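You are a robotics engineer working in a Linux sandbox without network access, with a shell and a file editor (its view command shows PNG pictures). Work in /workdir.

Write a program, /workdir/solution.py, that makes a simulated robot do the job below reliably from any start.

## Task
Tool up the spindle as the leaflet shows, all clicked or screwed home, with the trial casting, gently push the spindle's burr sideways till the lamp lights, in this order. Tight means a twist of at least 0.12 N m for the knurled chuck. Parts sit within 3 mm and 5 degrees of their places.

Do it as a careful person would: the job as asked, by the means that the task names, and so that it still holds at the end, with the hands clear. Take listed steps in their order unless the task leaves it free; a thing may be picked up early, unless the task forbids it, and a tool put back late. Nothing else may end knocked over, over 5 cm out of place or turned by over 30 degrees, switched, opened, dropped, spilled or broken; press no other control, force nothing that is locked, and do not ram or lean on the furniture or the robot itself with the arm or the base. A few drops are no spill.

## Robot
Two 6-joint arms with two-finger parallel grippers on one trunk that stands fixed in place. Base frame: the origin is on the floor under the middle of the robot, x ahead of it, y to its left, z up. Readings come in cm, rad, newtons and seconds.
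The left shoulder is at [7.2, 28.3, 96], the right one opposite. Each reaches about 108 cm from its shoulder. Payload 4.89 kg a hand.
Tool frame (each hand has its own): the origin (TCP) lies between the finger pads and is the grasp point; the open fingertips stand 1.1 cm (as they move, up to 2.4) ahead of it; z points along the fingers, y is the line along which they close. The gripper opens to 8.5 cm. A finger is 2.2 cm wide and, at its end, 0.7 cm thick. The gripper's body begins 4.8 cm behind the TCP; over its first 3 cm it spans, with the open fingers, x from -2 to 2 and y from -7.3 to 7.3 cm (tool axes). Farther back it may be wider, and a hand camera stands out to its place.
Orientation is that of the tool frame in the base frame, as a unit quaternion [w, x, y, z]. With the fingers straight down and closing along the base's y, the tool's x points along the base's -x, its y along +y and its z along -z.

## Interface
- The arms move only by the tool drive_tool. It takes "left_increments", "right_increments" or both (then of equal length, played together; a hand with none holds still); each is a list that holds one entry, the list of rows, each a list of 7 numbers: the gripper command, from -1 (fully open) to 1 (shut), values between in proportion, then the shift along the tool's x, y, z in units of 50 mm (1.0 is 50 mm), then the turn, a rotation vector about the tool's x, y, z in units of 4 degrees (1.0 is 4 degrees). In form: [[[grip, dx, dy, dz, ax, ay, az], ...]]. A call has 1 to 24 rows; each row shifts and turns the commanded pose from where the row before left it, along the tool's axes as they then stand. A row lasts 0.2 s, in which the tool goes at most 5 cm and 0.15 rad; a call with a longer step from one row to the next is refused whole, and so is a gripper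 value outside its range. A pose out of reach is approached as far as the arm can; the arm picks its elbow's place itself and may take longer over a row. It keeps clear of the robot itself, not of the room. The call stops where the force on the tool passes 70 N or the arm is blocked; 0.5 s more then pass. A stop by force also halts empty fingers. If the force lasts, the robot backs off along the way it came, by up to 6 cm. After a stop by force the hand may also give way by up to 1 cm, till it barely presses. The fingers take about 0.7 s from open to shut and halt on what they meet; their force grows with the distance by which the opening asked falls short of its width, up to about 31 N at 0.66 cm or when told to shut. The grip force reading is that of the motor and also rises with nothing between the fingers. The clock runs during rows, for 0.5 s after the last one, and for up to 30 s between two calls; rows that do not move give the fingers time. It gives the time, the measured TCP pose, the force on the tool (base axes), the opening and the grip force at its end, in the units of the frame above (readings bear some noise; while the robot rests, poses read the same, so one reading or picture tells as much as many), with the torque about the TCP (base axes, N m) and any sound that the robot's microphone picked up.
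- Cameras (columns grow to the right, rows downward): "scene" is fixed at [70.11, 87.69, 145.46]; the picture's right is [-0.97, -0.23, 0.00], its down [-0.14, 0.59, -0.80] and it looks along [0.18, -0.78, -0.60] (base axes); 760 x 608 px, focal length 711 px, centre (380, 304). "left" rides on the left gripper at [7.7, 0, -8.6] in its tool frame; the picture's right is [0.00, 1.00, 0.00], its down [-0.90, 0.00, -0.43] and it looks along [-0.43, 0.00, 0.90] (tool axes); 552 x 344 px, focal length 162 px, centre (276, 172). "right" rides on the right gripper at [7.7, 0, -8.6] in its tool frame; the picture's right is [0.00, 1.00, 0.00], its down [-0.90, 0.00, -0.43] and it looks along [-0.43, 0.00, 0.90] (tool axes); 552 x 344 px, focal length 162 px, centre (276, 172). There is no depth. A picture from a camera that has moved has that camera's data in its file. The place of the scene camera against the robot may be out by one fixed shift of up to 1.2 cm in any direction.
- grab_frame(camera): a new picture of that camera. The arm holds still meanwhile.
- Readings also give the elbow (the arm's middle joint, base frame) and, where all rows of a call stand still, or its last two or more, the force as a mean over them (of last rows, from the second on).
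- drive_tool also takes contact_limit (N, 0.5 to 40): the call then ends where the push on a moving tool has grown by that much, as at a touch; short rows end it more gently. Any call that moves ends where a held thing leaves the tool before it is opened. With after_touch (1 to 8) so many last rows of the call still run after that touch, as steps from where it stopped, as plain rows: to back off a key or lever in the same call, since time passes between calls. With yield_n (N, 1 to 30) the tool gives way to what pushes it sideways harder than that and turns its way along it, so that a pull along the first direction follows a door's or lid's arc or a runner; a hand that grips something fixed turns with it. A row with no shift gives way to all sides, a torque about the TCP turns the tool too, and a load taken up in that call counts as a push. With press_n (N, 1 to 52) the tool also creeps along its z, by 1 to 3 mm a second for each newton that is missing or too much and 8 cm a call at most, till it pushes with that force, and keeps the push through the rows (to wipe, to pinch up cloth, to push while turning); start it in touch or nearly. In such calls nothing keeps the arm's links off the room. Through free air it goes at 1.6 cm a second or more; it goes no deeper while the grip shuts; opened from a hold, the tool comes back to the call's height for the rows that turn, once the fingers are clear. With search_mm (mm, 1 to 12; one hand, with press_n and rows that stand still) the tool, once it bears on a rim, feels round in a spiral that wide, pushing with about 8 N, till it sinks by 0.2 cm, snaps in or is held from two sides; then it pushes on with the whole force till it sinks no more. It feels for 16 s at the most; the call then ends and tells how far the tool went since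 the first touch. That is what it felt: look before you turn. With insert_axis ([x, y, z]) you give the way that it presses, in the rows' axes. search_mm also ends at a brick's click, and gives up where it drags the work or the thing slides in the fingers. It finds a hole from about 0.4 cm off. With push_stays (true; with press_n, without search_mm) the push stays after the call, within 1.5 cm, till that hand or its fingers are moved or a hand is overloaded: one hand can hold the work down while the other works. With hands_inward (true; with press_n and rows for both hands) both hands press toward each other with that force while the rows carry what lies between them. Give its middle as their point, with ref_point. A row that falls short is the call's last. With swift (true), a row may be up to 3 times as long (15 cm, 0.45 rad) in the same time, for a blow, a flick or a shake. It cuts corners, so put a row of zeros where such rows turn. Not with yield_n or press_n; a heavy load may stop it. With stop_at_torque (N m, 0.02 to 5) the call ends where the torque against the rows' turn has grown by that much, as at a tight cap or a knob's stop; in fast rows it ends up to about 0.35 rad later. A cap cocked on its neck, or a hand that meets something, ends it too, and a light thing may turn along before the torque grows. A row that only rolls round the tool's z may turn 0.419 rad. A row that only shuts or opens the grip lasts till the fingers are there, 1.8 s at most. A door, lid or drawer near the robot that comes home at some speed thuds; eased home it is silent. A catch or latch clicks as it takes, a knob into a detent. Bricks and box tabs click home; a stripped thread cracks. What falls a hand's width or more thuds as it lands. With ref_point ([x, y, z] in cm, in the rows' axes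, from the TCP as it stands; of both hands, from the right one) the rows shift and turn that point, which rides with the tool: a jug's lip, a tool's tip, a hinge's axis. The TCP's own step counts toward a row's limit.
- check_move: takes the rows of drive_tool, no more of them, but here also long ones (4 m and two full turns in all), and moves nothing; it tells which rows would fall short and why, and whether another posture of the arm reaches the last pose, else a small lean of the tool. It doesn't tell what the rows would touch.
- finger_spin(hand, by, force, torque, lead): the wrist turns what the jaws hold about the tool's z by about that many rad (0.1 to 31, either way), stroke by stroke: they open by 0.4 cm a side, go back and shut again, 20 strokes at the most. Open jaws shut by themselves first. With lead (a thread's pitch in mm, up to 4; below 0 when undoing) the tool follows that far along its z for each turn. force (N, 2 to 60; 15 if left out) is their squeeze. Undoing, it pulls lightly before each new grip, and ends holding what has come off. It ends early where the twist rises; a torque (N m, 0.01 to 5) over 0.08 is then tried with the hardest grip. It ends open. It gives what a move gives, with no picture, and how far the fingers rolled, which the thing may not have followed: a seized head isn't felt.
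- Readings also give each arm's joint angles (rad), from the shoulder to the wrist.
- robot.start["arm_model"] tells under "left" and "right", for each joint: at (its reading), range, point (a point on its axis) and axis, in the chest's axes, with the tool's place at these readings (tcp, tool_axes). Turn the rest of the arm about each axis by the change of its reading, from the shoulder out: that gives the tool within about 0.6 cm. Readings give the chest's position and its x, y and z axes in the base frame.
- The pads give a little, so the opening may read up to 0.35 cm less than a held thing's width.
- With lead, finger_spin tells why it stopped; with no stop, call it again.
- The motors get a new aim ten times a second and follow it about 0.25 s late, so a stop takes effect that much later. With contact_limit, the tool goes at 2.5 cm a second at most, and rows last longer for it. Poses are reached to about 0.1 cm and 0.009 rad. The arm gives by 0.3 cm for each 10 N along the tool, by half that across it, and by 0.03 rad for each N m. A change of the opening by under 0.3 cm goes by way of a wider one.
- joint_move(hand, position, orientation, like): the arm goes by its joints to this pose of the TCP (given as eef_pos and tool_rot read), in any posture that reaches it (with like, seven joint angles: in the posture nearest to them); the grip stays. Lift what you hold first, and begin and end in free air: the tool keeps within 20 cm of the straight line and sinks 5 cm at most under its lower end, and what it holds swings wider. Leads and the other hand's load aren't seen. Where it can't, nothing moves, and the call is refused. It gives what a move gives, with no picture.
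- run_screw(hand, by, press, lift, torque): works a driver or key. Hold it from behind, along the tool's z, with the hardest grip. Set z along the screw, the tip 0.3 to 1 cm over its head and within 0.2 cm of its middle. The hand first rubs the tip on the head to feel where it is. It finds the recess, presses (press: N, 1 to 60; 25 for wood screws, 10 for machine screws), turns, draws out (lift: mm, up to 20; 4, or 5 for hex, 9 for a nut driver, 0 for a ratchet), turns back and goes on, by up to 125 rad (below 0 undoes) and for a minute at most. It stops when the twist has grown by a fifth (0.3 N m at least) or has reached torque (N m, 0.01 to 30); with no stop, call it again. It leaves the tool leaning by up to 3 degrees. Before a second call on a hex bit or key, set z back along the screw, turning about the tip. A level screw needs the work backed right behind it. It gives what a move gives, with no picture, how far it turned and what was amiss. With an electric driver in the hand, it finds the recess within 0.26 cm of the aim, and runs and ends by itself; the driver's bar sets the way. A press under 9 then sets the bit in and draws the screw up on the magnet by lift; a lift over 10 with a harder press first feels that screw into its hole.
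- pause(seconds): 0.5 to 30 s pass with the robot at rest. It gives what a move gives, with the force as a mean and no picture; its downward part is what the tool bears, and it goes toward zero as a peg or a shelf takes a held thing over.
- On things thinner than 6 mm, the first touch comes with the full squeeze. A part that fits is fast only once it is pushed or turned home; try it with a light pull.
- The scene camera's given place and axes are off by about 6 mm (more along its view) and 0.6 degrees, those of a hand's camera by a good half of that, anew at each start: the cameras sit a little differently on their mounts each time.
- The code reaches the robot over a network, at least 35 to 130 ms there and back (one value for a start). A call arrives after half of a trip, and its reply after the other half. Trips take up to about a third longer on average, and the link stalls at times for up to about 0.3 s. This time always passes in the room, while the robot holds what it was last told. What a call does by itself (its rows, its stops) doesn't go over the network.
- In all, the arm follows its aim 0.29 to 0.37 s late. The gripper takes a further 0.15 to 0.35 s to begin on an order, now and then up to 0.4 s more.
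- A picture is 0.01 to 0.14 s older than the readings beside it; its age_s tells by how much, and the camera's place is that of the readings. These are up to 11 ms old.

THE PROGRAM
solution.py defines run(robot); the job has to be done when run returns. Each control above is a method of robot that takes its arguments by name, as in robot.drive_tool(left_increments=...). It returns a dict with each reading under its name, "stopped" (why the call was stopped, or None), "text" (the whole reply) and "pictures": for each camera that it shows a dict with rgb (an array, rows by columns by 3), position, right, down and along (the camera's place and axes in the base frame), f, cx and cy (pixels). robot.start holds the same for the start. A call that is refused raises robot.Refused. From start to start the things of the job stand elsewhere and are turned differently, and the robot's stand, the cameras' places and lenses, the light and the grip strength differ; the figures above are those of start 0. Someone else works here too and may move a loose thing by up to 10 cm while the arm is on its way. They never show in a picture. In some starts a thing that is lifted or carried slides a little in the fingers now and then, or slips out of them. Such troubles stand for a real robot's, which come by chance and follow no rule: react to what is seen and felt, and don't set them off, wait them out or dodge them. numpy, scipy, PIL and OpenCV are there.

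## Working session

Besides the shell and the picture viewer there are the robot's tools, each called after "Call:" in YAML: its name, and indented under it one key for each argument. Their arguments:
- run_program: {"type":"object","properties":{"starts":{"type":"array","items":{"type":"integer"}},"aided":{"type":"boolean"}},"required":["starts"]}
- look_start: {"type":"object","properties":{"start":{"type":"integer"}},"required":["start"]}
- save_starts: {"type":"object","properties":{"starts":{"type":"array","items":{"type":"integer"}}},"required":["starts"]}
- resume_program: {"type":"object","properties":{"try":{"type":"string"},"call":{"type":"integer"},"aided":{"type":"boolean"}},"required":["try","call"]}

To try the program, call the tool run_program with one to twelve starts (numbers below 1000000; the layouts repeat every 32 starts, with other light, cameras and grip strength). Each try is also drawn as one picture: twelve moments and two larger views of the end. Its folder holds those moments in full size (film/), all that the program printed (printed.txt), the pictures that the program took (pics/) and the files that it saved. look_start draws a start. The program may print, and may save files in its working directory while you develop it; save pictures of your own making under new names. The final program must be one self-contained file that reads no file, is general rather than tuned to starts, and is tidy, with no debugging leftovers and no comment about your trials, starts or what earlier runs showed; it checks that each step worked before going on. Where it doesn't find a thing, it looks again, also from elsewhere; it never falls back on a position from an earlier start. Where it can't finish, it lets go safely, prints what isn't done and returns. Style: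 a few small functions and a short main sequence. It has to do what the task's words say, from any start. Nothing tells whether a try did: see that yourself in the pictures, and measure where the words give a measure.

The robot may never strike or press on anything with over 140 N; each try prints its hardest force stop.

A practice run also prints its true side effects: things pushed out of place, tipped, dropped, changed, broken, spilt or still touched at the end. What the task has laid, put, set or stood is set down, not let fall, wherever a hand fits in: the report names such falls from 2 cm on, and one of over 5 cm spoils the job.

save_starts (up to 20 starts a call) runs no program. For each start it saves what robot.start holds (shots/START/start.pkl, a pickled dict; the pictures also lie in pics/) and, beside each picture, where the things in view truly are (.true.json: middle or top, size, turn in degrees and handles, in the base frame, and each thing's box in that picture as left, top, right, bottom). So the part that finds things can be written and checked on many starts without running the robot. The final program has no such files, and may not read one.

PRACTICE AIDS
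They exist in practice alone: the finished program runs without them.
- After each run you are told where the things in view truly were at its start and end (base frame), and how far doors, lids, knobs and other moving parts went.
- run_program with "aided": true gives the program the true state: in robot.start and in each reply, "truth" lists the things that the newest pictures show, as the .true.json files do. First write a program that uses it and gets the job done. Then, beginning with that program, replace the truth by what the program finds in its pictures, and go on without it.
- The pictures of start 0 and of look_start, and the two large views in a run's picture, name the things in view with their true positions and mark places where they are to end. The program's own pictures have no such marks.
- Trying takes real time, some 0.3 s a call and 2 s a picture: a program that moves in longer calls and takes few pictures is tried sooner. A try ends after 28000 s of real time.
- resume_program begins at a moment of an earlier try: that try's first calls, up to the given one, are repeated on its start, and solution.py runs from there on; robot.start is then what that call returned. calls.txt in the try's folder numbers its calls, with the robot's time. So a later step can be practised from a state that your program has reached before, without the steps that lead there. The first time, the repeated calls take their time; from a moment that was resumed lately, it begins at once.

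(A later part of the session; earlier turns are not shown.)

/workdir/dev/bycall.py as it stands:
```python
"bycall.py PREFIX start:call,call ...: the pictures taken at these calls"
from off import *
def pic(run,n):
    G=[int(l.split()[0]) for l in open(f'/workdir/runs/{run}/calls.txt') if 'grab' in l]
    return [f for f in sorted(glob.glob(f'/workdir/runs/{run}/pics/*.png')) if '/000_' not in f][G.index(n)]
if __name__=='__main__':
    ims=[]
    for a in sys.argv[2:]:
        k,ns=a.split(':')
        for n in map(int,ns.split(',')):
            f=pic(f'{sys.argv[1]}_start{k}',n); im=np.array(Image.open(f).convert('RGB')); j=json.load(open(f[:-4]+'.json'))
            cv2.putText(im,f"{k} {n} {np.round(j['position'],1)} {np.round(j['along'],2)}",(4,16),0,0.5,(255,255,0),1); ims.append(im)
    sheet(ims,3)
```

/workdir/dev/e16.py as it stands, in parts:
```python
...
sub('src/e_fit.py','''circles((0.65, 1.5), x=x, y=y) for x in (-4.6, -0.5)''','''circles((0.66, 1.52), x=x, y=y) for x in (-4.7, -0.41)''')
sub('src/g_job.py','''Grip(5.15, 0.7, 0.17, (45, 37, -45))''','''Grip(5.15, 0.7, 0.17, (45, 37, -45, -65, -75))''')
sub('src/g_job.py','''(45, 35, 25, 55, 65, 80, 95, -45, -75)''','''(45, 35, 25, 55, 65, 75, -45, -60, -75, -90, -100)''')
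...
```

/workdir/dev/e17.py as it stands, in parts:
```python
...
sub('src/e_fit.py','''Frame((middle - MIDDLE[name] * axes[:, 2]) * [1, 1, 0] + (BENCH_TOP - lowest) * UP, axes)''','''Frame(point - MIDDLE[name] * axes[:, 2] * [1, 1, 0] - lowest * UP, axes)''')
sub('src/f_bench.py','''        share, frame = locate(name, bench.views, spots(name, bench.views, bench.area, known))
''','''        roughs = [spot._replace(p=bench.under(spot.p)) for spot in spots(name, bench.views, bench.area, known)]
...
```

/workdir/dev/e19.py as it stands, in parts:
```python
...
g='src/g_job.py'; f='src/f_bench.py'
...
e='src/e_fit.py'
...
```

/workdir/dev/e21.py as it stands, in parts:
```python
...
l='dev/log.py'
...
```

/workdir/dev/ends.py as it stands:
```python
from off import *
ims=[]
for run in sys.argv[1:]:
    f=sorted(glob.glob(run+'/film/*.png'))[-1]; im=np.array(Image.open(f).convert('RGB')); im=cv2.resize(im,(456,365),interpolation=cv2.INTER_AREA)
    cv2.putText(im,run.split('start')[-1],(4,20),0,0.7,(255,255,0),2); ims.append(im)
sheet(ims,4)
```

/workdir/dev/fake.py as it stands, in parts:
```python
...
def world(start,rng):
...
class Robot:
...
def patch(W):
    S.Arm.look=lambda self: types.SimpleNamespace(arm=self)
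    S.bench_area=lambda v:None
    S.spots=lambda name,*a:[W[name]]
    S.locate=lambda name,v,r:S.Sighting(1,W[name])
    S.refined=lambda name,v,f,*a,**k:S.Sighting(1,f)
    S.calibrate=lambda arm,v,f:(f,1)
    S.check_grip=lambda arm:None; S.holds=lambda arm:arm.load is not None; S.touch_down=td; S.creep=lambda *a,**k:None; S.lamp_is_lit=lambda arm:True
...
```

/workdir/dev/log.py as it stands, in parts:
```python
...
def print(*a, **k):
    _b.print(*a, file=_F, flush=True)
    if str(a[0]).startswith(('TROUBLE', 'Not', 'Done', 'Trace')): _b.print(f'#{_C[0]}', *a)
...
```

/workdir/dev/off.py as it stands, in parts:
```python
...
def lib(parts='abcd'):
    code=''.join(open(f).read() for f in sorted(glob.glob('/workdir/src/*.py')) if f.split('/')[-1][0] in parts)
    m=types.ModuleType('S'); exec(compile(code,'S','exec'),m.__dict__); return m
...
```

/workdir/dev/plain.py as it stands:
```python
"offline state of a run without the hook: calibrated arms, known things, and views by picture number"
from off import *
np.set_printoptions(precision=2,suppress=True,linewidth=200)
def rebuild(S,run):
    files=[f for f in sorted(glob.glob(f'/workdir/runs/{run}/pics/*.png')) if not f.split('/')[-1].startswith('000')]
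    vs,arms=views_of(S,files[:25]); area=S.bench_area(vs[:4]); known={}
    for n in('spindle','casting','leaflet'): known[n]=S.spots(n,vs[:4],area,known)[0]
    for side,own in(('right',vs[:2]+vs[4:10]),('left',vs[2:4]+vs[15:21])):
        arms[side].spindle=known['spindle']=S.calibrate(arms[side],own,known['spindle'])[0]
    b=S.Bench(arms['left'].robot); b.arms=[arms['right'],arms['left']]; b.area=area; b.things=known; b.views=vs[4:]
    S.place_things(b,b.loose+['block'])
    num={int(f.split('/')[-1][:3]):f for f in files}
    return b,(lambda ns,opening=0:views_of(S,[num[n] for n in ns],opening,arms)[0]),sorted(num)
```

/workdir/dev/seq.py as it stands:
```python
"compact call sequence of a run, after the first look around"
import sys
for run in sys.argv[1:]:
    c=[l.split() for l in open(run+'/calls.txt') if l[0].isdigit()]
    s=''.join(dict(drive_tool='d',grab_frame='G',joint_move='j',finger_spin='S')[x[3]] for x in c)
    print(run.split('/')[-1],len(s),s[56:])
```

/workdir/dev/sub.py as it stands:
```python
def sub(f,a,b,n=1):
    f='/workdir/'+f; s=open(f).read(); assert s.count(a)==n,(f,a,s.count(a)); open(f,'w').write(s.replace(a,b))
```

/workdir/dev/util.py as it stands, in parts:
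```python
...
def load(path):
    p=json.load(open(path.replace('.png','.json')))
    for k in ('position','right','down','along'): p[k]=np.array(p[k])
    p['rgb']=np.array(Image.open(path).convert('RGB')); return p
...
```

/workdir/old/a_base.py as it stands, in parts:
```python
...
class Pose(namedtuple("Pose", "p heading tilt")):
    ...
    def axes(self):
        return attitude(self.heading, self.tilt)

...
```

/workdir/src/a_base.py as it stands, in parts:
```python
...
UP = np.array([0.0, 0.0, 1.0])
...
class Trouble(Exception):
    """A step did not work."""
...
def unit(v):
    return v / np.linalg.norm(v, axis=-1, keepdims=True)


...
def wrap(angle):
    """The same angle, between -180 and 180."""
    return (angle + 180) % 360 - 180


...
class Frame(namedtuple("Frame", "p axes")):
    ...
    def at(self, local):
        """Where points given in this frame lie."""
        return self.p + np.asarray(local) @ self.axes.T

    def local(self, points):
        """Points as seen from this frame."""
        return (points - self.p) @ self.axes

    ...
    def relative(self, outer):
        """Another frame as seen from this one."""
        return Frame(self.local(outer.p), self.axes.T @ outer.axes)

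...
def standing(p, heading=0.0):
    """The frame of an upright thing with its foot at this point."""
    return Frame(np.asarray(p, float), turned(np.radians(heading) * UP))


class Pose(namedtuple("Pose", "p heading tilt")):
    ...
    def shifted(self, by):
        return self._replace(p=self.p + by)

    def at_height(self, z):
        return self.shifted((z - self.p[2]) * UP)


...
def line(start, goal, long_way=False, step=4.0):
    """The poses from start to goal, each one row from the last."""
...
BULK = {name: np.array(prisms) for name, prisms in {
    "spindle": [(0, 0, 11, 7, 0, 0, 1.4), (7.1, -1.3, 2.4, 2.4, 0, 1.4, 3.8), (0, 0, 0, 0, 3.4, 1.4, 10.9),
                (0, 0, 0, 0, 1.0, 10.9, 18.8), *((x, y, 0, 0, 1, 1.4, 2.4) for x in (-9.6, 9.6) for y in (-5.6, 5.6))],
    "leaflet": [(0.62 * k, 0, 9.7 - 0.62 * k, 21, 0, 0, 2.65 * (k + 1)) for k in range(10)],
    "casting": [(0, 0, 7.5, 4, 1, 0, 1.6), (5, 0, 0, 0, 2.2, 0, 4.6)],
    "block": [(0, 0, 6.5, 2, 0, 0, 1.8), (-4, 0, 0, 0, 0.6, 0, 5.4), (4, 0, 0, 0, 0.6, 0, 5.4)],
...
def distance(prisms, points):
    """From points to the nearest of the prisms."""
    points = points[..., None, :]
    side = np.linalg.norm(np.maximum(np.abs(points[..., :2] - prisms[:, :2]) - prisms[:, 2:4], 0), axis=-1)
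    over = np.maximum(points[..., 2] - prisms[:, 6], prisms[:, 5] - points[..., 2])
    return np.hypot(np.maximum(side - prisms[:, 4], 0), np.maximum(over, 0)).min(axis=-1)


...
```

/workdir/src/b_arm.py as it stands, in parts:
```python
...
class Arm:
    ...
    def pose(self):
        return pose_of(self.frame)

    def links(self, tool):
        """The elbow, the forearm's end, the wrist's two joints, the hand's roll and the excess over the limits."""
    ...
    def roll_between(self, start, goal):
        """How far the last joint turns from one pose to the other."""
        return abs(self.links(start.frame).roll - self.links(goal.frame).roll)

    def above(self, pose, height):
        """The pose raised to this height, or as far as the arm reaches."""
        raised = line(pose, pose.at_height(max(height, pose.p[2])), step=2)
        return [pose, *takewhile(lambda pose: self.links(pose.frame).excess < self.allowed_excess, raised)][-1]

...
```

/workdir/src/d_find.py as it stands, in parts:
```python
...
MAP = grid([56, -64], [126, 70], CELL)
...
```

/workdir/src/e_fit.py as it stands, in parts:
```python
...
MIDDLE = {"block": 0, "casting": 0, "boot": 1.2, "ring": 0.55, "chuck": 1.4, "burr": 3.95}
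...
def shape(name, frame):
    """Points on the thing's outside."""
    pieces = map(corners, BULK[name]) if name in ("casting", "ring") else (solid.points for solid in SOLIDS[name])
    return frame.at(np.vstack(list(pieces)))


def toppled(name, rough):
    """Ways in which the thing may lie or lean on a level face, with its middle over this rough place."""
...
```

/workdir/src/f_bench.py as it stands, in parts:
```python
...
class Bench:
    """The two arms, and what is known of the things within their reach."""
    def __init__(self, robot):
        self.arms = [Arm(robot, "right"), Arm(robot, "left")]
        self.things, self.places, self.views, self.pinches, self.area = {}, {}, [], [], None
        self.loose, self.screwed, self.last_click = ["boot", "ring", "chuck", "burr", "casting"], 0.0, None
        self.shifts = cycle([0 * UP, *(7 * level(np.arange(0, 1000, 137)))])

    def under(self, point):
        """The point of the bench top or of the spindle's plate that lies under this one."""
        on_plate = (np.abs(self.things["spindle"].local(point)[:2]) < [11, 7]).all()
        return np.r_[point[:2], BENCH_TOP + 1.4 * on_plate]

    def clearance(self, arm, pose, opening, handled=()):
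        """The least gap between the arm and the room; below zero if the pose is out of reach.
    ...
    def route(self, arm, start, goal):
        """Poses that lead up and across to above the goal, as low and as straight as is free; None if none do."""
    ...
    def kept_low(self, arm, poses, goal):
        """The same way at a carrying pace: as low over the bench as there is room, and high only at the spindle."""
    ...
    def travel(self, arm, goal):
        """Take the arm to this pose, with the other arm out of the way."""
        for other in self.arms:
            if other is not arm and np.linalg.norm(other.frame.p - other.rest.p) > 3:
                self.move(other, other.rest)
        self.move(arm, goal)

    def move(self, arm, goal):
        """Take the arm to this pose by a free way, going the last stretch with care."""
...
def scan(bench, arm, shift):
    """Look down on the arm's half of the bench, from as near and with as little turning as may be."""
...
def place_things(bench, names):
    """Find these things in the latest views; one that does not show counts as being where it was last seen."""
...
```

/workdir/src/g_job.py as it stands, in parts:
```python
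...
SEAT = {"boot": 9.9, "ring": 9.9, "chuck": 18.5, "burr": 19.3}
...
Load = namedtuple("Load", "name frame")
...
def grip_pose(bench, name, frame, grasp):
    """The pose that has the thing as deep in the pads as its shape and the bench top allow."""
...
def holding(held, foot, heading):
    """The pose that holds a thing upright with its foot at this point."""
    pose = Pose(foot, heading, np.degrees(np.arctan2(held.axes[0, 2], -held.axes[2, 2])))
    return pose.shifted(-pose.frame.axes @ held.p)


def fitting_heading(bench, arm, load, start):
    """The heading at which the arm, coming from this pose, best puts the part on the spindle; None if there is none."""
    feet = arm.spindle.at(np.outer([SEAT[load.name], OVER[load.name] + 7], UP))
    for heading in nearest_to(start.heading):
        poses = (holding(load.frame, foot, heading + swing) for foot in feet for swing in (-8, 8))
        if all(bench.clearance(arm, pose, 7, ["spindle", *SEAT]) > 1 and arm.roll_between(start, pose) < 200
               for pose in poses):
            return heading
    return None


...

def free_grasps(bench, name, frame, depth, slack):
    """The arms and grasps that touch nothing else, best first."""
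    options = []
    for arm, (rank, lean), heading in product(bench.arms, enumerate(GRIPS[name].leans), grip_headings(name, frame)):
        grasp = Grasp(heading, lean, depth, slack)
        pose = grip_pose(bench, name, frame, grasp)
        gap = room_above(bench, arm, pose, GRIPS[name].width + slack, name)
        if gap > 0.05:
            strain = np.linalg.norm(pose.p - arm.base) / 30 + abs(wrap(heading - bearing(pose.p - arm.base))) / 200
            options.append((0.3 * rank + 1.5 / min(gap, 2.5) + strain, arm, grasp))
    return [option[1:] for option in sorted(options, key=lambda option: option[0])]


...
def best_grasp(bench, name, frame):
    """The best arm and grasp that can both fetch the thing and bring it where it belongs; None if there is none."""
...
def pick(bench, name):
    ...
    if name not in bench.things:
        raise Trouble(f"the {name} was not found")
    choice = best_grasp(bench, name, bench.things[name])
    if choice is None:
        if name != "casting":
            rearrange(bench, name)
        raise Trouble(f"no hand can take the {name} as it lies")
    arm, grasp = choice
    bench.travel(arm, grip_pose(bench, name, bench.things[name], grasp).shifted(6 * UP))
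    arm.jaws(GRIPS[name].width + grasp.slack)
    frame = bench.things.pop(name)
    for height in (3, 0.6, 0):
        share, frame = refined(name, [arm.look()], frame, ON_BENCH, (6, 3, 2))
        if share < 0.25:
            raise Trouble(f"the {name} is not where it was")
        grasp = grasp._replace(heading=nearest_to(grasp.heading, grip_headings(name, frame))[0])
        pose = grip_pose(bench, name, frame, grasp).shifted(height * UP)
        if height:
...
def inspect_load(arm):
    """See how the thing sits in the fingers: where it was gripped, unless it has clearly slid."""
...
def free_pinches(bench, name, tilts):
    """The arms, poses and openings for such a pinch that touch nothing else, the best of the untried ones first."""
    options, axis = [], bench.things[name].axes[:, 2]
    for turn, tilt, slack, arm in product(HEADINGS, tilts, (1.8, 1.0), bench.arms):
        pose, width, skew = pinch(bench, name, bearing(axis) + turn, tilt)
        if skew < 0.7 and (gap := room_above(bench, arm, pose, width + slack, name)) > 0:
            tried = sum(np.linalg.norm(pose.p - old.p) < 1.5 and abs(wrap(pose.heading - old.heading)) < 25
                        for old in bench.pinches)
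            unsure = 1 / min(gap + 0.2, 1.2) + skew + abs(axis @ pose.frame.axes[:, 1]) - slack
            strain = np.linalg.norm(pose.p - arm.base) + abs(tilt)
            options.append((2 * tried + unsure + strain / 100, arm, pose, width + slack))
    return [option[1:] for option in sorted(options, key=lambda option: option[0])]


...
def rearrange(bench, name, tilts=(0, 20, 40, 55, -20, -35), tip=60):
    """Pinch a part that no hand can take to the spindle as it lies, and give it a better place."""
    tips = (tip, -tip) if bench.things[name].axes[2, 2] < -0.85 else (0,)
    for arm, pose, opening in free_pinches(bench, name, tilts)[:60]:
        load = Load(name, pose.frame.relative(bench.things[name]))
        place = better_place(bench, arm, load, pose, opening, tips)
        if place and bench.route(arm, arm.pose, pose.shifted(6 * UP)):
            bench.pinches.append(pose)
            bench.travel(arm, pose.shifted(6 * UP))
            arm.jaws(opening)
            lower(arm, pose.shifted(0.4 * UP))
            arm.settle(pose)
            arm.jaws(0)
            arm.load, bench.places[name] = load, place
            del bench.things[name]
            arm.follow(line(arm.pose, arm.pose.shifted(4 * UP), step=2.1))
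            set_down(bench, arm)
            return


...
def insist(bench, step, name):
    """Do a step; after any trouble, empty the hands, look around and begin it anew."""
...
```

```bash
cd /workdir; cp solution.py dev/solution_067.py; cp -r src src_old11; python3 dev/seq.py runs/067_*; cd dev; python3 - <<'E'
from bycall import *
run='067_start173'
G=[int(l.split()[0]) for l in open(f'/workdir/runs/{run}/calls.txt') if 'grab' in l]
for n in [g for g in G if g>110][:62]:
    f=pic(run,n); j=json.load(open(f[:-4]+'.json')); print(n,f.split('/')[-1],np.round(j['position'],1),np.round(j['along'],2),round(np.degrees(np.arctan2(j['right'][1],j['right'][0]))+90))
E
cd ..; python3 dev/ends.py runs/067_*
```

```text
067_start168 215 GdGddddddGdGdGjddGdddjjddddddddddddGdGdGjddGddddjdddjdddjjdddddddGdGdGjddGdddjjddddjjddddddddjjdSSdddddGdGdGjddGdddjjddddddddGdGdGjddGddGddGdddGddddddddddddddd
067_start169 215 GdGddddGdGdGjddGdddjjddddddddddddddGdGdGjddGddddjdddjdddjjdddddddGdGdGjddGdddjjddddjjddddddddjjdSSddddddGdGdGjddGdddjjddddddddGdGdGjddGdGddGddGdddddddddddddddd
067_start170 218 GdGdddddGdGdGjddGdddjjddddddddddddGdGdGjddGddddjdddjdddjjddddddddddGdGdGjddGdddjjddddjjddddddddjjdSSddddGdGdGjddGdddjjdddddddddGdGdGjddGddGddGdddGdddddddddddddddd
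067_start171 248 dGddddddGdddddddGdGdGdGdGdddGdGdGdGdddddGdGdGjddGddjjdddddddddddddGdGdGjddGddddjdddjdddjjdddddddddGdGdGjddGdddjjddddjjdddddddjjdSSddddddGdGdGjddGddjjddddddddGdGdGjddGddGddGdddGdddddddddddddddd
067_start172 248 GdGdddddGdGdGjddGdddjjddddddddddddGdGdGjddGddddjdddjdddjjdddddddGdddddddGdGdGdGdGddddGdGdGdGdddddGdGdGjddGdddjjddddjjddddddddjjdSSdddddGdGdGjddGdddjjddddddddGdGdGjddGddGddGdddGdddddddddddddddd
067_start173 574 dGddddddGdGdGjddGdddjjdddddddddddddGdGdGjddGddddjdddjdddjjddddddddGdGdGjddddddddddGdGdGdGdGdddGdGdGdGdddGdGdGjddGddddddGdddddddddddGdGdGdGdGddGdGdGdGdddGdGdGjddGddddddGdddddddddddGdGdGdGdGddGdGdGdGdddGdGdGjddGddddddGddddddddddddGdGdGdGdGddGdGdGdGdddGdGdGjddGddddddGdddddddddddGddGdGdGdGddGdGdGdGdddGdGdGjddGddddddGdddddddddddGdGdGdGdGdddGdGdGdGdddGdGdGjddGddddddGdddddddddddGdGdGdGdGddGdGdGdGdddGdGdGjddGddddddGdddddddddddGdGdGdGdGddGdGdGdGdddGdGdGjddGdddddGdddddddddddGddGdGdGdGddGdGdGdGdddGdGdGjddGddddddGddddddddddd
067_start174 338 GdGddddddGdGdGjddddddddddGdGdGdGdGddddGdGdGdGddddddGdGdGjddGdddjjddddddddddddddGdGdGjddGddddjdddjdddjjdddddddGdGdGjddGdddjjddddjjddddddddjjdSSdddddGdGdGjddGdddjjddddddddGdGdGjdddddddddddGdGdGdGdGdddGdGdGdGdddGdGdGjddGddddddddddGdGdGdGdGddGdGdGdGddGdGdGjddGddGddGdddGdddddddddddddddd
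067_start175 255 dGddddddGdGdGjddGdddjjdddddddddddddGdGdGjddGddddjdddjdddjjddddddddGdGdGjddGddjjddddjjdddddddjjdSSdddddGdGdGjddGdddjjddddddddGdGdGjddGddddddddddGdGdGdGdGdddGdGdGdGdddGdGdGjddGdGddGdddGdddddddddddddddd
067_start176 214 dGddddddGdGdGjddGdddjjddddddddddddGdGdGjddGddddjdddjdddjjdddddddGdGdGjddGdddjjddddjjdddddddjjdSSdddddGdGdGjddGdddjjddddddddGdGdGjddGddGddGdddGdddddddddddddddd
067_start177 264 GdGddddddGdGdGjddGdddjjddddddddddddGdGdGjddGdddjdddjdddjjdddddddGdGdGjddGdddjjddddjjddddddddjjdSSddddddGdGdGjddGddddddddddGdGdGdGdGddddGdGdGdddddGdGdGjddGdddjjddddjjddddddddddGdGdGjddGdGddGddGdddddddddddddddd
067_start178 214 GdGdddddGdGdGjddGdddjjddddddddddddGdGdGjddGddddjdddjdddjjdddddddGdGdGjddGdddjjddddjjddddddddjjdSSdddddGdGdGjddGdddjjdddddddGdGdGjddGddGddGdddGdddddddddddddddd
067_start179 265 GdGddddddGdGdGjddGdddjjddddddddddddddGdGdGjddGddddddddddGdGdGdGdGdddGdGdGddGddddGdGdGjddGddddjdddjddjjddddddddddGdGdGjddGdddjjddddjjdddddddddjjdSSddddddGdGdGjddGdddjjddddddddGdGdGjddGddGddGdddGdddddddddddddddd
123 151_right.png [ 91.7 -13.2  95.5] [ 0.29  0.17 -0.94] 30
125 153_right.png [ 91.7 -13.1  92.5] [ 0.29  0.17 -0.94] 30
127 155_right.png [ 91.6 -13.   90. ] [ 0.28  0.16 -0.95] 30
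139 169_right.png [ 78.   -6.4 100.1] [-0.07 -0.07 -1.  ] 40
141 171_right.png [ 76.4 -24.   99.8] [-0.08 -0.05 -1.  ] 30
143 173_right.png [ 76.2 -39.3 100. ] [-0.09 -0.03 -1.  ] 20
145 175_right.png [ 99.2 -39.2 100. ] [-0.09 -0.03 -1.  ] 20
147 177_right.png [ 99.5 -16.9 100. ] [-0.08 -0.05 -1.  ] 30
151 182_left.png [99.2  8.6 99.9] [-0.09 -0.03 -1.  ] 20
153 184_left.png [ 99.6  30.  100. ] [-0.08 -0.05 -1.  ] 30
155 186_left.png [ 78.5  31.9 100. ] [-0.08 -0.04 -1.  ] 30
157 188_left.png [77.3 14.5 99.9] [-0.09 -0.04 -1.  ] 20
161 193_left.png [83.   4.  85.7] [ 0.45 -0.72 -0.52] 122
163 195_left.png [83.   3.9 82.7] [ 0.45 -0.72 -0.52] 122
165 197_left.png [83.1  4.  80.4] [ 0.44 -0.73 -0.52] 121
169 201_left.png [83.2  4.  83.7] [ 0.45 -0.73 -0.52] 121
176 209_left.png [83.   4.1 84.6] [ 0.45 -0.73 -0.52] 121
188 222_right.png [69.5  4.9 99.9] [ 0.02  0.09 -1.  ] 260
190 224_right.png [ 68.6 -13.2  99.8] [ 0.01  0.09 -1.  ] 260
192 226_right.png [ 69.3 -29.5 100.1] [ 0.04  0.09 -0.99] 250
194 228_right.png [ 90.9 -29.1  99.9] [ 0.   0.1 -1. ] -90
196 231_right.png [88.8 -6.7 99.9] [-0.05  0.08 -1.  ] -60
199 234_left.png [89.8 11.2 99.9] [-0.04 -0.09 -1.  ] 70
201 236_left.png [ 90.1  32.8 100.1] [-0.02 -0.09 -1.  ] 80
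203 238_left.png [69.3 34.7 99.9] [-0.01 -0.1  -1.  ] 80
205 240_left.png [ 66.9  17.4 100. ] [-0.05 -0.08 -0.99] 60
209 245_left.png [82.9  3.9 85.7] [ 0.45 -0.73 -0.52] 122
211 247_left.png [83.   3.9 82.7] [ 0.45 -0.73 -0.52] 122
213 249_left.png [83.3  4.  80.3] [ 0.43 -0.73 -0.52] 121
217 253_left.png [83.1  3.9 83.8] [ 0.45 -0.73 -0.52] 121
224 260_left.png [83.   4.  84.7] [ 0.45 -0.73 -0.52] 122
236 274_right.png [ 78.3 -12.2 100.2] [ 0.09 -0.03 -1.  ] 160
238 276_right.png [ 76.6 -31.5 100. ] [ 0.07 -0.06 -1.  ] 140
240 278_right.png [ 75.9 -48.   99.9] [ 0.06 -0.07 -1.  ] 130
242 280_right.png [ 95.8 -48.8 100. ] [-0.01 -0.1  -1.  ] 80
244 282_right.png [ 95.8 -26.  100. ] [-0.01 -0.1  -1.  ] 80
247 285_left.png [93.3  1.3 99.8] [-0.09 -0.05 -0.99] 30
249 287_left.png [93.5 22.4 99.9] [-0.07 -0.06 -1.  ] 40
251 290_left.png [ 72.4  24.5 100.1] [-0.07 -0.06 -1.  ] 40
253 292_left.png [71.2  6.9 99.9] [-0.09 -0.05 -1.  ] 30
257 296_left.png [83.1  3.9 85.7] [ 0.46 -0.72 -0.52] 122
259 298_left.png [83.2  4.1 82.7] [ 0.46 -0.72 -0.52] 122
261 301_left.png [83.3  4.  80.4] [ 0.46 -0.72 -0.52] 122
265 305_left.png [83.2  4.  83.8] [ 0.46 -0.72 -0.52] 122
272 312_left.png [83.   3.9 84.7] [ 0.46 -0.72 -0.52] 122
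285 326_right.png [ 76.9   5.3 100. ] [-0.03  0.09 -1.  ] -70
287 328_right.png [ 79.4 -13.   99.9] [ 0.04  0.09 -1.  ] 240
289 330_right.png [ 80.1 -29.6 100. ] [ 0.06  0.07 -1.  ] 230
291 332_right.png [ 98.2 -28.8 100.1] [-0.04  0.08 -1.  ] -60
293 334_right.png [96.9 -7.5 99.8] [-0.09  0.05 -1.  ] -30
296 338_left.png [97.5 13.  99.7] [-0.07 -0.06 -1.  ] 40
298 340_left.png [ 97.8  34.5 100. ] [-0.06 -0.08 -1.  ] 50
300 342_left.png [ 76.9  36.3 100.1] [-0.06 -0.07 -1.  ] 50
302 344_left.png [75.4 18.7 99.8] [-0.08 -0.06 -1.  ] 40
306 348_left.png [82.7  3.7 85.7] [ 0.49 -0.7  -0.52] 125
308 350_left.png [82.8  3.8 82.7] [ 0.5  -0.69 -0.52] 125
310 352_left.png [82.8  3.7 80.4] [ 0.49 -0.69 -0.53] 125
314 357_left.png [82.8  3.7 83.8] [ 0.49 -0.7  -0.52] 125
321 364_left.png [82.7  3.8 84.9] [ 0.49 -0.7  -0.53] 125
333 377_right.png [68.6 -1.2 99.7] [ 0.03  0.08 -1.  ] 250
336 380_right.png [ 67.9 -19.5 100. ] [ 0.05  0.08 -1.  ] 240
338 382_right.png [ 68.6 -35.7 100.1] [ 0.06  0.07 -1.  ] 230
```

View /workdir/dev/v.png

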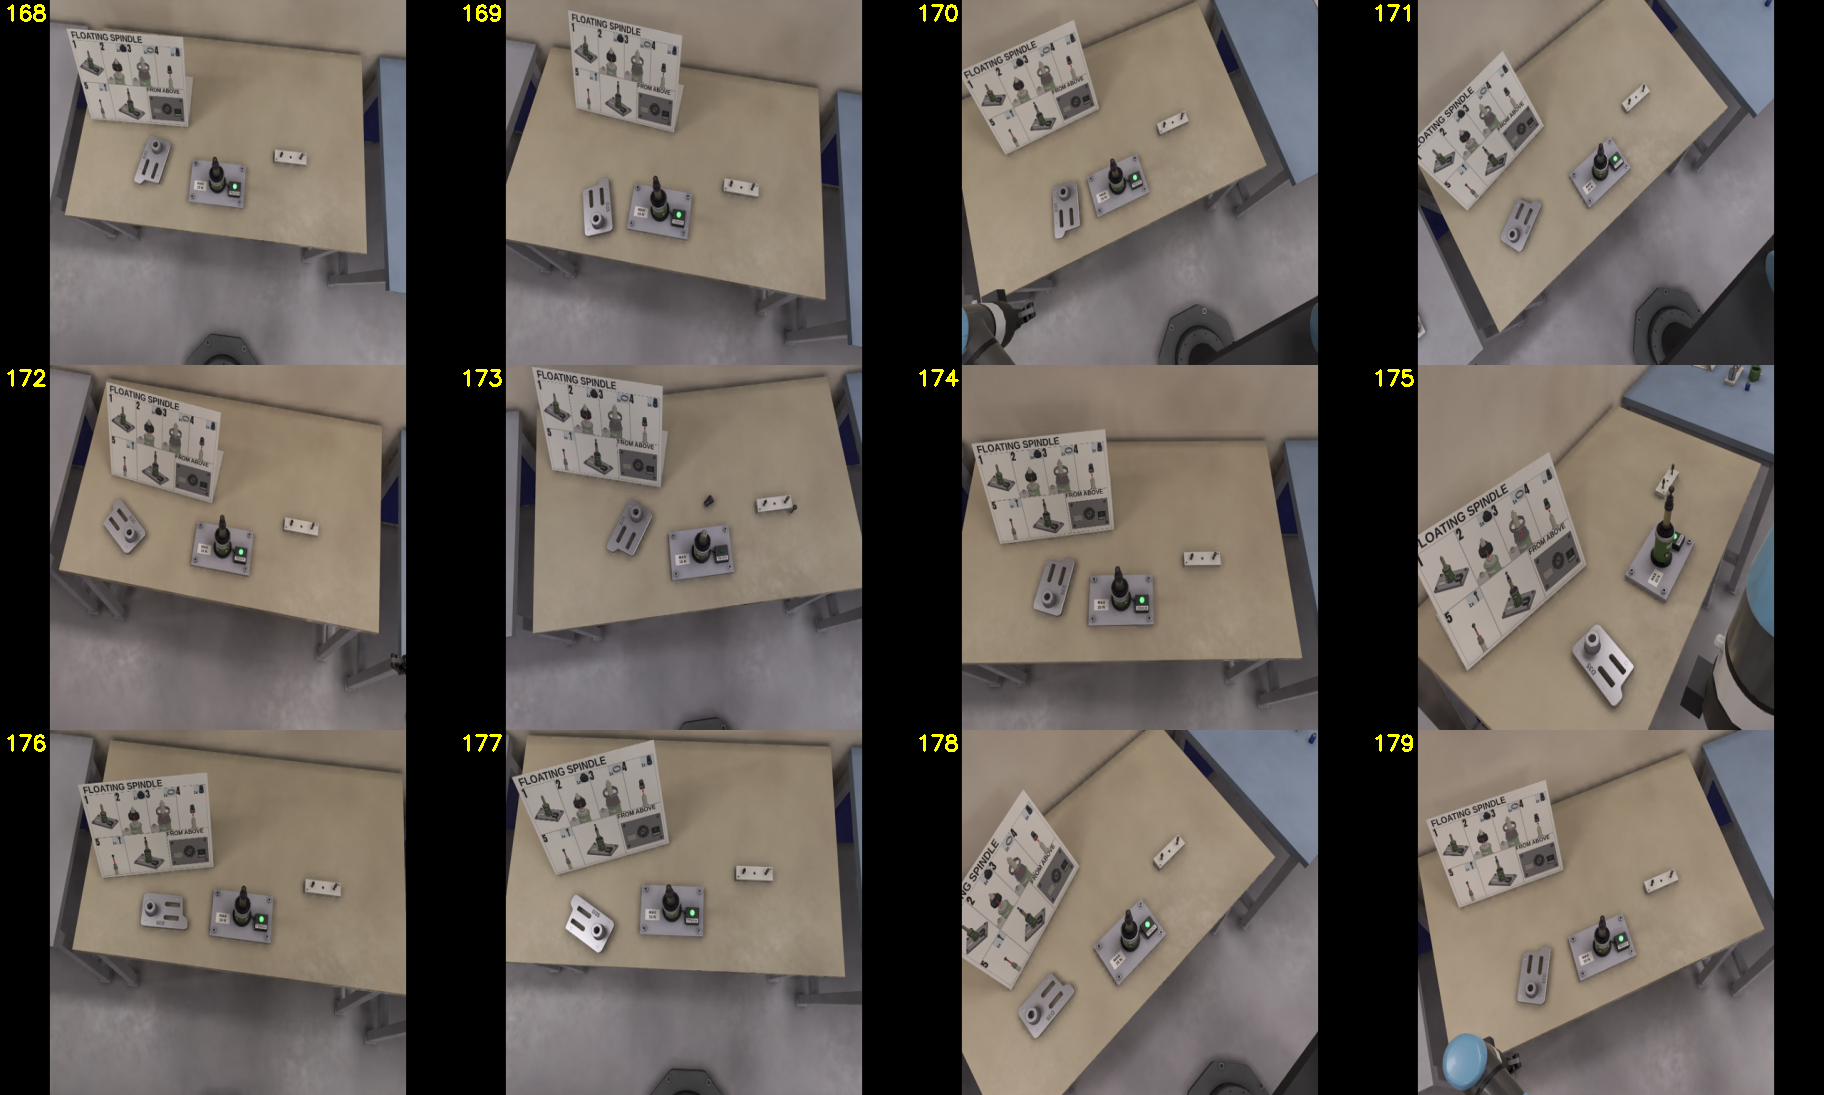

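```bash
cd /workdir; t(){ sed -n "$2,$3p" runs/067_start$1/calls.txt | awk -v k=$1 'BEGIN{printf "%s: ",k}{if(p)printf "%s:%.1f ",$1,$2-p; p=$2}'; echo; }
t 173 165 188; t 173 217 225; t 173 505 515; t 173 552 574
cd dev; cat > t45.py <<'E'
from plain import *
S=lib('abcdefg'); b,views,nums=rebuild(S,'067_start173')
for n in('boot','ring'): b.loose.remove(n); b.things[n]=S.standing(b.things['spindle'].at(S.SEAT[n]*S.UP))
b.views=views([169,171,173,175,177,182,184,186,188]); S.place_things(b,b.loose)
print({n:f.p for n,f in b.things.items()}, b.things['chuck'].axes[:,2])
arm,grasp=S.best_grasp(b,'chuck',b.things['chuck']); print(arm.side,grasp)
frame=b.things.pop('chuck'); pose=S.grip_pose(b,'chuck',frame,grasp); arm.load=S.Load('chuck',pose.frame.relative(frame)); v=views([201],1.86)[0]
arm.look=lambda:v; print(arm.load.frame.p,S.holding(arm.load.frame,0*S.UP,0).tilt); S.inspect_load(arm); print(arm.load.frame.p,S.holding(arm.load.frame,0*S.UP,0).tilt)
h=S.fitting_heading(b,arm,arm.load,arm.pose); goal=S.holding(arm.load.frame,arm.spindle.at(22*S.UP),h); print(arm.pose,goal)
r=b.route(arm,arm.pose,goal); k=b.kept_low(arm,r,goal)
for name,ps in(('route',r),('low',k)):
    print(name,len(ps))
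    for p in ps[::2]+ps[-1:]:
        L=arm.links(p.frame); print('  ',p.p,round(p.heading),round(p.tilt),'roll',round(L.roll),'ex',round(L.excess,1),'span',round(np.linalg.norm(L.end-arm.base),1),'cl',round(b.clearance(arm,p,1.86),1))
E
python3 t45.py | sed 's/np.float64//g'
```

```text
173: 166:1.0 167:1.3 168:1.2 169:0.0 170:1.2 171:0.9 172:0.9 173:1.0 174:1.5 175:1.3 176:0.1 177:2.2 178:0.9 179:2.7 180:2.7 181:2.7 182:1.8 183:1.9 184:2.3 185:1.7 186:5.0 187:4.8 188:0.0 
173: 218:1.2 219:0.9 220:0.9 221:0.9 222:1.6 223:1.3 224:0.1 225:2.2 
173: 506:1.5 507:1.2 508:0.0 509:1.2 510:0.9 511:1.0 512:0.9 513:1.5 514:0.0 515:2.4 
173: 553:1.0 554:1.5 555:1.1 556:0.1 557:1.1 558:1.0 559:0.9 560:0.9 561:1.6 562:1.3 563:0.0 564:2.4 565:0.9 566:2.8 567:2.7 568:2.7 569:1.3 570:2.0 571:2.3 572:1.5 573:1.5 574:4.9 
{'spindle': array([75.06, -2.04, 74.  ]), 'casting': array([84.15, 22.98, 74.  ]), 'leaflet': array([110.25,  29.25,  74.  ]), 'boot': array([75.06, -2.04, 83.9 ]), 'block': array([ 86.52, -30.97,  74.  ]), 'ring': array([75.06, -2.04, 83.9 ]), 'chuck': array([90.72, -8.56, 75.35]), 'burr': array([ 83.66, -37.33,  74.  ])} [-0.52  0.84 -0.14]
left Grasp(heading=(121.68167659868813), lean=65, depth=2, slack=1.8)
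[-2.22  0.    3.13] 65.0
[-2.35 -0.01  3.21] 65.00283304614935
Pose(p=array([89.05, -5.5 , 80.73]), heading=(121.46055102633697), tilt=(-33.166981780872355)) Pose(p=array([73.83, -3.51, 99.49]), heading=50, tilt=(65.00283304614935))Traceback (most recent call last):
  File "/workdir/dev/t45.py", line 10, in <module>
    r=b.route(arm,arm.pose,goal); k=b.kept_low(arm,r,goal)
                                    ~~~~~~~~~~^^^^^^^^^^^^
  File "S", line 626, in kept_low
TypeError: 'NoneType' object is not iterable
```

View /workdir/runs/067_start173/film.png

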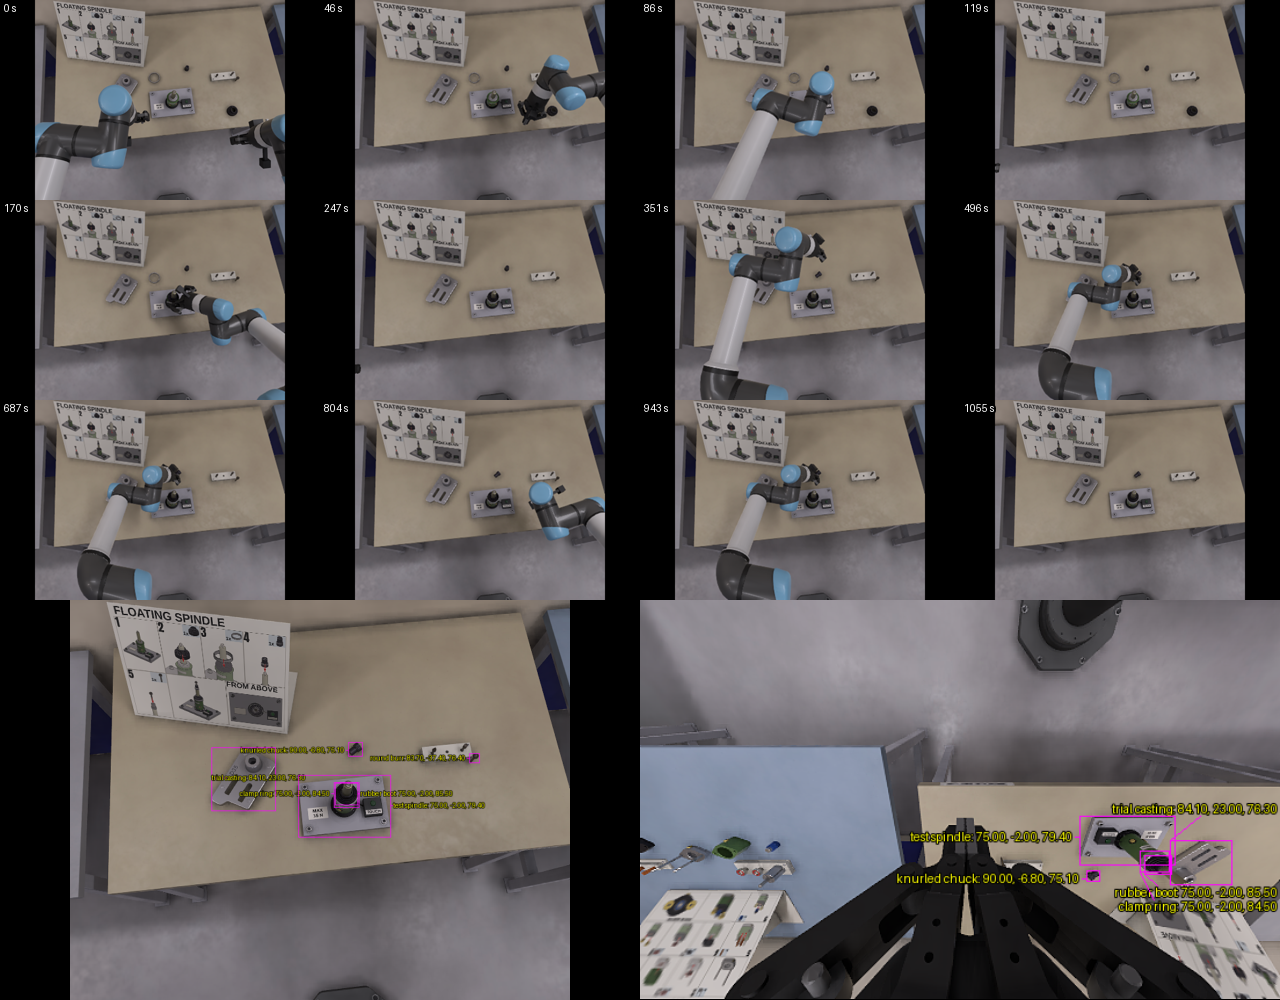

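```bash
cd /workdir/dev; sed -i '/^r=b.route/,$d' t45.py; cat >> t45.py <<'E'
start=arm.pose; print('allowed',arm.allowed_excess,arm.links(start.frame)[4:],b.clearance(arm,start,1.86))
for pull,height in((0,105),(12,105),(24,105),(12,114)):
    high=[p.at_height(max(height,p.p[2])) for p in(start,goal)]; first,last=arm.above(start,height),arm.above(goal,height)
    near=[p.shifted(pull*S.unit((arm.base-p.p)*[1,1,0])) for p in high]
    print(pull,height,first.p,last.p)
    for seg in (S.line(first,near[0]),S.line(*near),S.line(near[1],last)):
        print('   ',[(round(b.clearance(arm,p,1.86),1),round(arm.links(p.frame).roll),round(np.linalg.norm(arm.links(p.frame).end-arm.base))) for p in seg])
E
python3 t45.py | sed 's/np.float64//g' | tail -17
```

```text
allowed 0 ((37.2509855319661), (-44.241857455212795)) 3.7181344703612247
0 105 [ 89.05  -5.5  105.  ] [73.83 -3.51 99.49]
    [((15.7), 37, 78)]
    [((15.0), 42, 80), (-1.0, 47, 82), (-1.0, 51, 83), (-1.0, 55, 85), (-1.0, 58, 86), (-1.0, 61, 87), (-1.0, 63, 87), (-1.0, 66, 88), (-1.0, 68, 87), (-1.0, 69, 87), (-1.0, 71, 86), (-1.0, 73, 85), (-1.0, 75, 83), (-1.0, 77, 81), ((7.2), 80, 79), ((7.3), 84, 77), (-1.0, 90, 74)]
    [(-1.0, 90, 73), (-1.0, 90, 72)]
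12 105 [ 89.05  -5.5  105.  ] [73.83 -3.51 99.49]
    [((13.1), 38, 74), ((10.9), 39, 71), ((9.7), 39, 67)]
    [((9.4), 45, 69), ((9.1), 49, 70), ((8.6), 53, 72), ((8.3), 57, 74), ((8.0), 60, 75), ((7.8), 62, 76), ((7.7), 64, 76), ((7.9), 66, 76), ((8.2), 68, 76), ((8.6), 70, 76), ((9.1), 71, 75), ((9.7), 73, 74), ((10.3), 75, 72), ((10.9), 77, 70), ((11.6), 79, 68), ((12.2), 83, 66), (-1.0, 88, 63)]
    [(-1.0, 89, 65), (-1.0, 89, 67), (-1.0, 90, 70), (-1.0, 90, 72)]
24 105 [ 89.05  -5.5  105.  ] [73.83 -3.51 99.49]
    [((13.1), 38, 74), ((10.9), 39, 71), ((9.7), 39, 67), ((9.6), 40, 63), ((9.9), 41, 59), ((11.3), 43, 56)]
    [((11.5), 48, 58), ((11.8), 52, 60), ((12.3), 56, 61), ((12.9), 59, 63), ((13.6), 62, 64), ((14.4), 64, 65), ((15.3), 66, 65), ((16.1), 68, 66), ((17.0), 69, 66), ((17.9), 70, 65), ((18.8), 72, 64), ((19.6), 73, 63), ((20.5), 74, 62), ((21.2), 76, 60), ((22.0), 78, 57), ((22.7), 80, 55), (-1.0, 84, 52)]
    [(-1.0, 86, 55), (-1.0, 87, 57), (-1.0, 87, 60), (-1.0, 88, 63), (-1.0, 89, 66), (-1.0, 90, 69), (-1.0, 90, 72)]
12 114 [ 89.05  -5.5  112.04] [73.83 -3.51 99.49]
    [((19.8), 38, 78), ((18.9), 38, 76), ((18.4), 39, 73), ((18.4), 39, 71)]
    [((18.3), 45, 73), ((18.0), 49, 75), ((17.6), 53, 76), ((17.3), 57, 78), ((17.0), 60, 79), ((16.8), 62, 80), ((16.6), 64, 81), ((16.6), 66, 81), ((16.7), 68, 81), ((16.9), 70, 80), ((17.1), 71, 79), ((17.4), 73, 78), ((17.8), 75, 76), ((18.2), 77, 74), ((18.7), 79, 72), ((19.2), 83, 69), (-1.0, 88, 66)]
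    [(-1.0, 88, 67), (-1.0, 89, 68), (-1.0, 89, 69), (-1.0, 90, 71), (-1.0, 90, 72)]
```

```bash
cd /workdir; python3 - <<'E'
import sys; sys.path.insert(0,'dev')
from sub import sub
f='src/g_job.py'
sub(f,'''        poses = (holding(load.frame, foot, heading + swing) for foot in feet for swing in (-8, 8))
        if all(bench.clearance(arm, pose, 7, ["spindle", *SEAT]) > 1 and arm.roll_between(start, pose) < 200
               for pose in poses):
            return heading
''','''        poses = [holding(load.frame, foot, heading + swing) for foot in feet for swing in (-8, 8, 0)]
        free = all(bench.clearance(arm, pose, 7, ["spindle", *SEAT]) > 1 and arm.roll_between(start, pose) < 200
                   for pose in poses)
        if free and bench.route(arm, start, poses[-1]):
            return heading
''')
sub(f,'''def free_grasps(bench, name, frame, depth, slack):
    """The arms and grasps that touch nothing else, best first."""
''','''def times_tried(bench, pose):
    """How often a hand has gone to take hold in much this pose."""
    return sum(np.linalg.norm(pose.p - old.p) < 1.5 and abs(wrap(pose.heading - old.heading)) < 25
               for old in bench.tried)


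def free_grasps(bench, name, frame, depth, slack):
    """The arms and grasps that touch nothing else, best first; for the parts, without those that keep failing."""
''')
sub(f,'''        if gap > 0.05:
''','''        if gap > 0.05 and (name == "casting" or times_tried(bench, pose) < 3):
''')
sub(f,'''    bench.travel(arm, grip_pose(bench, name, bench.things[name], grasp).shifted(6 * UP))
''','''    pose = grip_pose(bench, name, bench.things[name], grasp)
    bench.tried.append(pose)
    bench.travel(arm, pose.shifted(6 * UP))
''')
sub(f,'''            tried = sum(np.linalg.norm(pose.p - old.p) < 1.5 and abs(wrap(pose.heading - old.heading)) < 25
                        for old in bench.pinches)
''','')
sub(f,'(2 * tried + unsure','(2 * times_tried(bench, pose) + unsure')
sub(f,'bench.pinches.append(pose)','bench.tried.append(pose)')
sub('src/f_bench.py','self.pinches','self.tried')
E
cd dev; cat > t46.py <<'E'
"planner stress: randomly toppled parts, kinematic robot"
from fake import *
import fake
np.set_printoptions(precision=1,suppress=True)
why=[]
def ti(self,*a): Exception.__init__(self,*a); why.append(a[0][:40])
S.Trouble.__init__=ti; S.ATTEMPTS=5
ORDER=['boot','ring','chuck','burr','casting']
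_sd=S.set_down
def sd(b,arm):
    n=arm.load.name; _sd(b,arm); f=b.things[n]
    if n in('boot','chuck','burr'):
        lean=np.degrees(np.arccos(np.clip(f.axes[2,2],-1,1))); rough=S.standing(b.under(f.at(S.MIDDLE[n]*S.UP)))
        b.things[n]=rough if lean<30 else max((g for g in S.toppled(n,rough) if -0.9<g.axes[2,2]<0.5),key=lambda g:g.axes[:,2]@f.axes[:,2])
S.set_down=sd
def la(b):
    for arm in b.arms: S.scan(b,arm,next(b.shifts))
S.look_around=la
for case in range(int(sys.argv[1]),int(sys.argv[2])):
    rng=np.random.default_rng(case); start=case%32; W=world(start,np.random.default_rng(start)); patch(W); rob=Robot(start,W); fake.G=G=[]; why.clear()
    b=S.Bench(rob); b.things=dict(W); sp=W['spindle']; edge=sp.p[0]-14; b.area=(S.MAP[...,0]>edge)&(S.MAP[...,0]<edge+60)&(np.abs(S.MAP[...,1])<58)
    for a in b.arms[::-1]: a.spindle=sp; b.move(a,a.rest)
    name=['boot','chuck','burr','casting'][rng.integers(4)]
    for n in ORDER[:ORDER.index(name)]: b.loose.remove(n); b.things[n]=S.standing(sp.at(S.SEAT[n]*S.UP))
    while True:
        s=rng.uniform(0,1); p=b.under(W[name].p*(1-s)+sp.p*s+rng.normal(0,5,3))
        opts=[S.standing(p,rng.uniform(0,360))] if name=='casting' else [g for g in S.toppled(name,S.standing(p)) if g.axes[2,2]<0.5]
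        f=opts[rng.integers(len(opts))]; pts=S.shape(name,f)+0.02*S.UP
        if pts[:,0].min()>edge and all(S.distance(S.BULK[n],g.local(pts)).min()>0 for n,g in b.things.items() if n!=name): break
    b.things[name]=f; t=time.time(); b.places['casting']=W['casting']
    try:
        if name=='casting': S.insist(b,S.push_burr,name); S.insist(b,S.put_back,name)
        else: S.insist(b,S.put_on,name)
        res='ok'
    except S.Trouble: res='FAIL'
    except Exception as e: res='CRASH '+repr(e)+' '.join(x.name for x in traceback.extract_tb(e.__traceback__))
    print(case,res,name,sp.local(p),round(time.time()-t),why,flush=True)
E
(timeout 560 python3 t46.py 0 150 > /tmp/a.txt &  timeout 560 python3 t46.py 150 300 > /tmp/b.txt; wait); cat /tmp/a.txt /tmp/b.txt > /tmp/c.txt; wc -l < /tmp/c.txt; grep -v " ok " /tmp/c.txt | cut -c1-200; grep " ok " /tmp/c.txt | sed 's/.*\] [0-9]* \[//' | sort | uniq -c | sort -rn | cut -c1-220
```

```text
300
7 FAIL casting [-24.4   6.6   0. ] 2 ['no hand can take the casting as it lies', 'no hand can take the casting as it lies', 'no hand can take the casting as it lies', 'no hand can take the casting as 
15 FAIL casting [-2.6  3.6  1.4] 48 ['the left arm has no free way', 'the left arm has no free way', 'the left arm has no free way', 'the left arm has no free way', 'the left arm has no free way']
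20 FAIL casting [-2.2 -2.3  1.4] 3 ['no hand can take the casting as it lies', 'no hand can take the casting as it lies', 'no hand can take the casting as it lies', 'no hand can take the casting as it
32 FAIL casting [1.1 1.1 1.4] 3 ['no hand can take the casting as it lies', 'no hand can take the casting as it lies', 'no hand can take the casting as it lies', 'no hand can take the casting as it li
54 FAIL chuck [-0.7  9.2  0. ] 6 ['no hand can take the chuck as it lies', 'no hand can take the chuck as it lies', 'no hand can take the chuck as it lies', 'no hand can take the chuck as it lies', 'n
55 FAIL casting [-10.4  -1.4   1.4] 2 ['no hand can take the casting as it lies', 'no hand can take the casting as it lies', 'no hand can take the casting as it lies', 'no hand can take the casting as
85 FAIL burr [1.6 3.9 1.4] 5 ['no hand can take the burr as it lies', 'no hand can take the burr as it lies', 'no hand can take the burr as it lies', 'no hand can take the burr as it lies', 'no hand c
88 FAIL burr [ 7.9 -4.7  1.4] 5 ['no hand can take the burr as it lies', 'no hand can take the burr as it lies', 'no hand can take the burr as it lies', 'no hand can take the burr as it lies', 'no han
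90 FAIL burr [-3.8 20.9  0. ] 5 ['no hand can take the burr as it lies', 'no hand can take the burr as it lies', 'no hand can take the burr as it lies', 'no hand can take the burr as it lies', 'no han
91 FAIL burr [ 3.9 -4.2  1.4] 5 ['no hand can take the burr as it lies', 'no hand can take the burr as it lies', 'no hand can take the burr as it lies', 'no hand can take the burr as it lies', 'no han
98 FAIL chuck [0.3 5.5 1.4] 6 ['no hand can take the chuck as it lies', 'no hand can take the chuck as it lies', 'no hand can take the chuck as it lies', 'no hand can take the chuck as it lies', 'no h
115 FAIL burr [10.5 -3.   1.4] 6 ['no hand can take the burr as it lies', 'no hand can take the burr as it lies', 'no hand can take the burr as it lies', 'no hand can take the burr as it lies', 'no ha
148 FAIL boot [ 3.9 16.6  0. ] 27 ['no hand can take the boot as it lies', 'no hand can take the boot as it lies', 'no hand can take the boot as it lies', 'no hand can take the boot as it lies', 'no h
161 FAIL casting [-0.6 -2.6  1.4] 3 ['no hand can take the casting as it lies', 'no hand can take the casting as it lies', 'no hand can take the casting as it lies', 'no hand can take the casting as i
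165 FAIL burr [10.5 -0.5  1.4] 4 ['no hand can take the burr as it lies', 'no hand can take the burr as it lies', 'no hand can take the burr as it lies', 'no hand can take the burr as it lies', 'no ha
166 FAIL casting [-6.6  3.4  1.4] 107 ['the left arm has no free way', 'the left arm has no free way', 'the left arm has no free way', 'the left arm has no free way', 'the left arm has no free way']
179 FAIL casting [-1.8 -3.7  1.4] 3 ['no hand can take the casting as it lies', 'no hand can take the casting as it lies', 'no hand can take the casting as it lies', 'no hand can take the casting as i
197 FAIL casting [0.1 1.5 1.4] 2 ['no hand can take the casting as it lies', 'no hand can take the casting as it lies', 'no hand can take the casting as it lies', 'no hand can take the casting as it l
216 FAIL casting [ 2.7 17.   0. ] 2 ['no hand can take the casting as it lies', 'no hand can take the casting as it lies', 'no hand can take the casting as it lies', 'no hand can take the casting as i
218 FAIL burr [0.6 8.8 0. ] 5 ['no hand can take the burr as it lies', 'no hand can take the burr as it lies', 'no hand can take the burr as it lies', 'no hand can take the burr as it lies', 'no hand 
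230 FAIL burr [ 0.7 -8.   0. ] 90 ['no hand can take the burr as it lies', 'no hand can take the burr as it lies', 'no hand can take the burr as it lies', 'no hand can take the burr as it lies', 'no h
236 FAIL burr [1.1 8.5 0. ] 5 ['no hand can take the burr as it lies', 'no hand can take the burr as it lies', 'no hand can take the burr as it lies', 'no hand can take the burr as it lies', 'no hand 
249 FAIL burr [3.8 2.8 1.4] 6 ['no hand can take the burr as it lies', 'no hand can take the burr as it lies', 'no hand can take the burr as it lies', 'no hand can take the burr as it lies', 'no hand 
268 FAIL burr [0.5 8.1 0. ] 3 ['no hand can take the burr as it lies', 'no hand can take the burr as it lies', 'no hand can take the burr as it lies', 'no hand can take the burr as it lies', 'no hand 
    195 ]
     29 'no hand can take the boot as it lies']
     25 'no hand can take the chuck as it lies']
     22 'no hand can take the burr as it lies']
      4 'no hand can take the boot as it lies', 'no hand can take the boot as it lies']
      1 'no hand can take the chuck as it lies', 'no hand can take the chuck as it lies']
```

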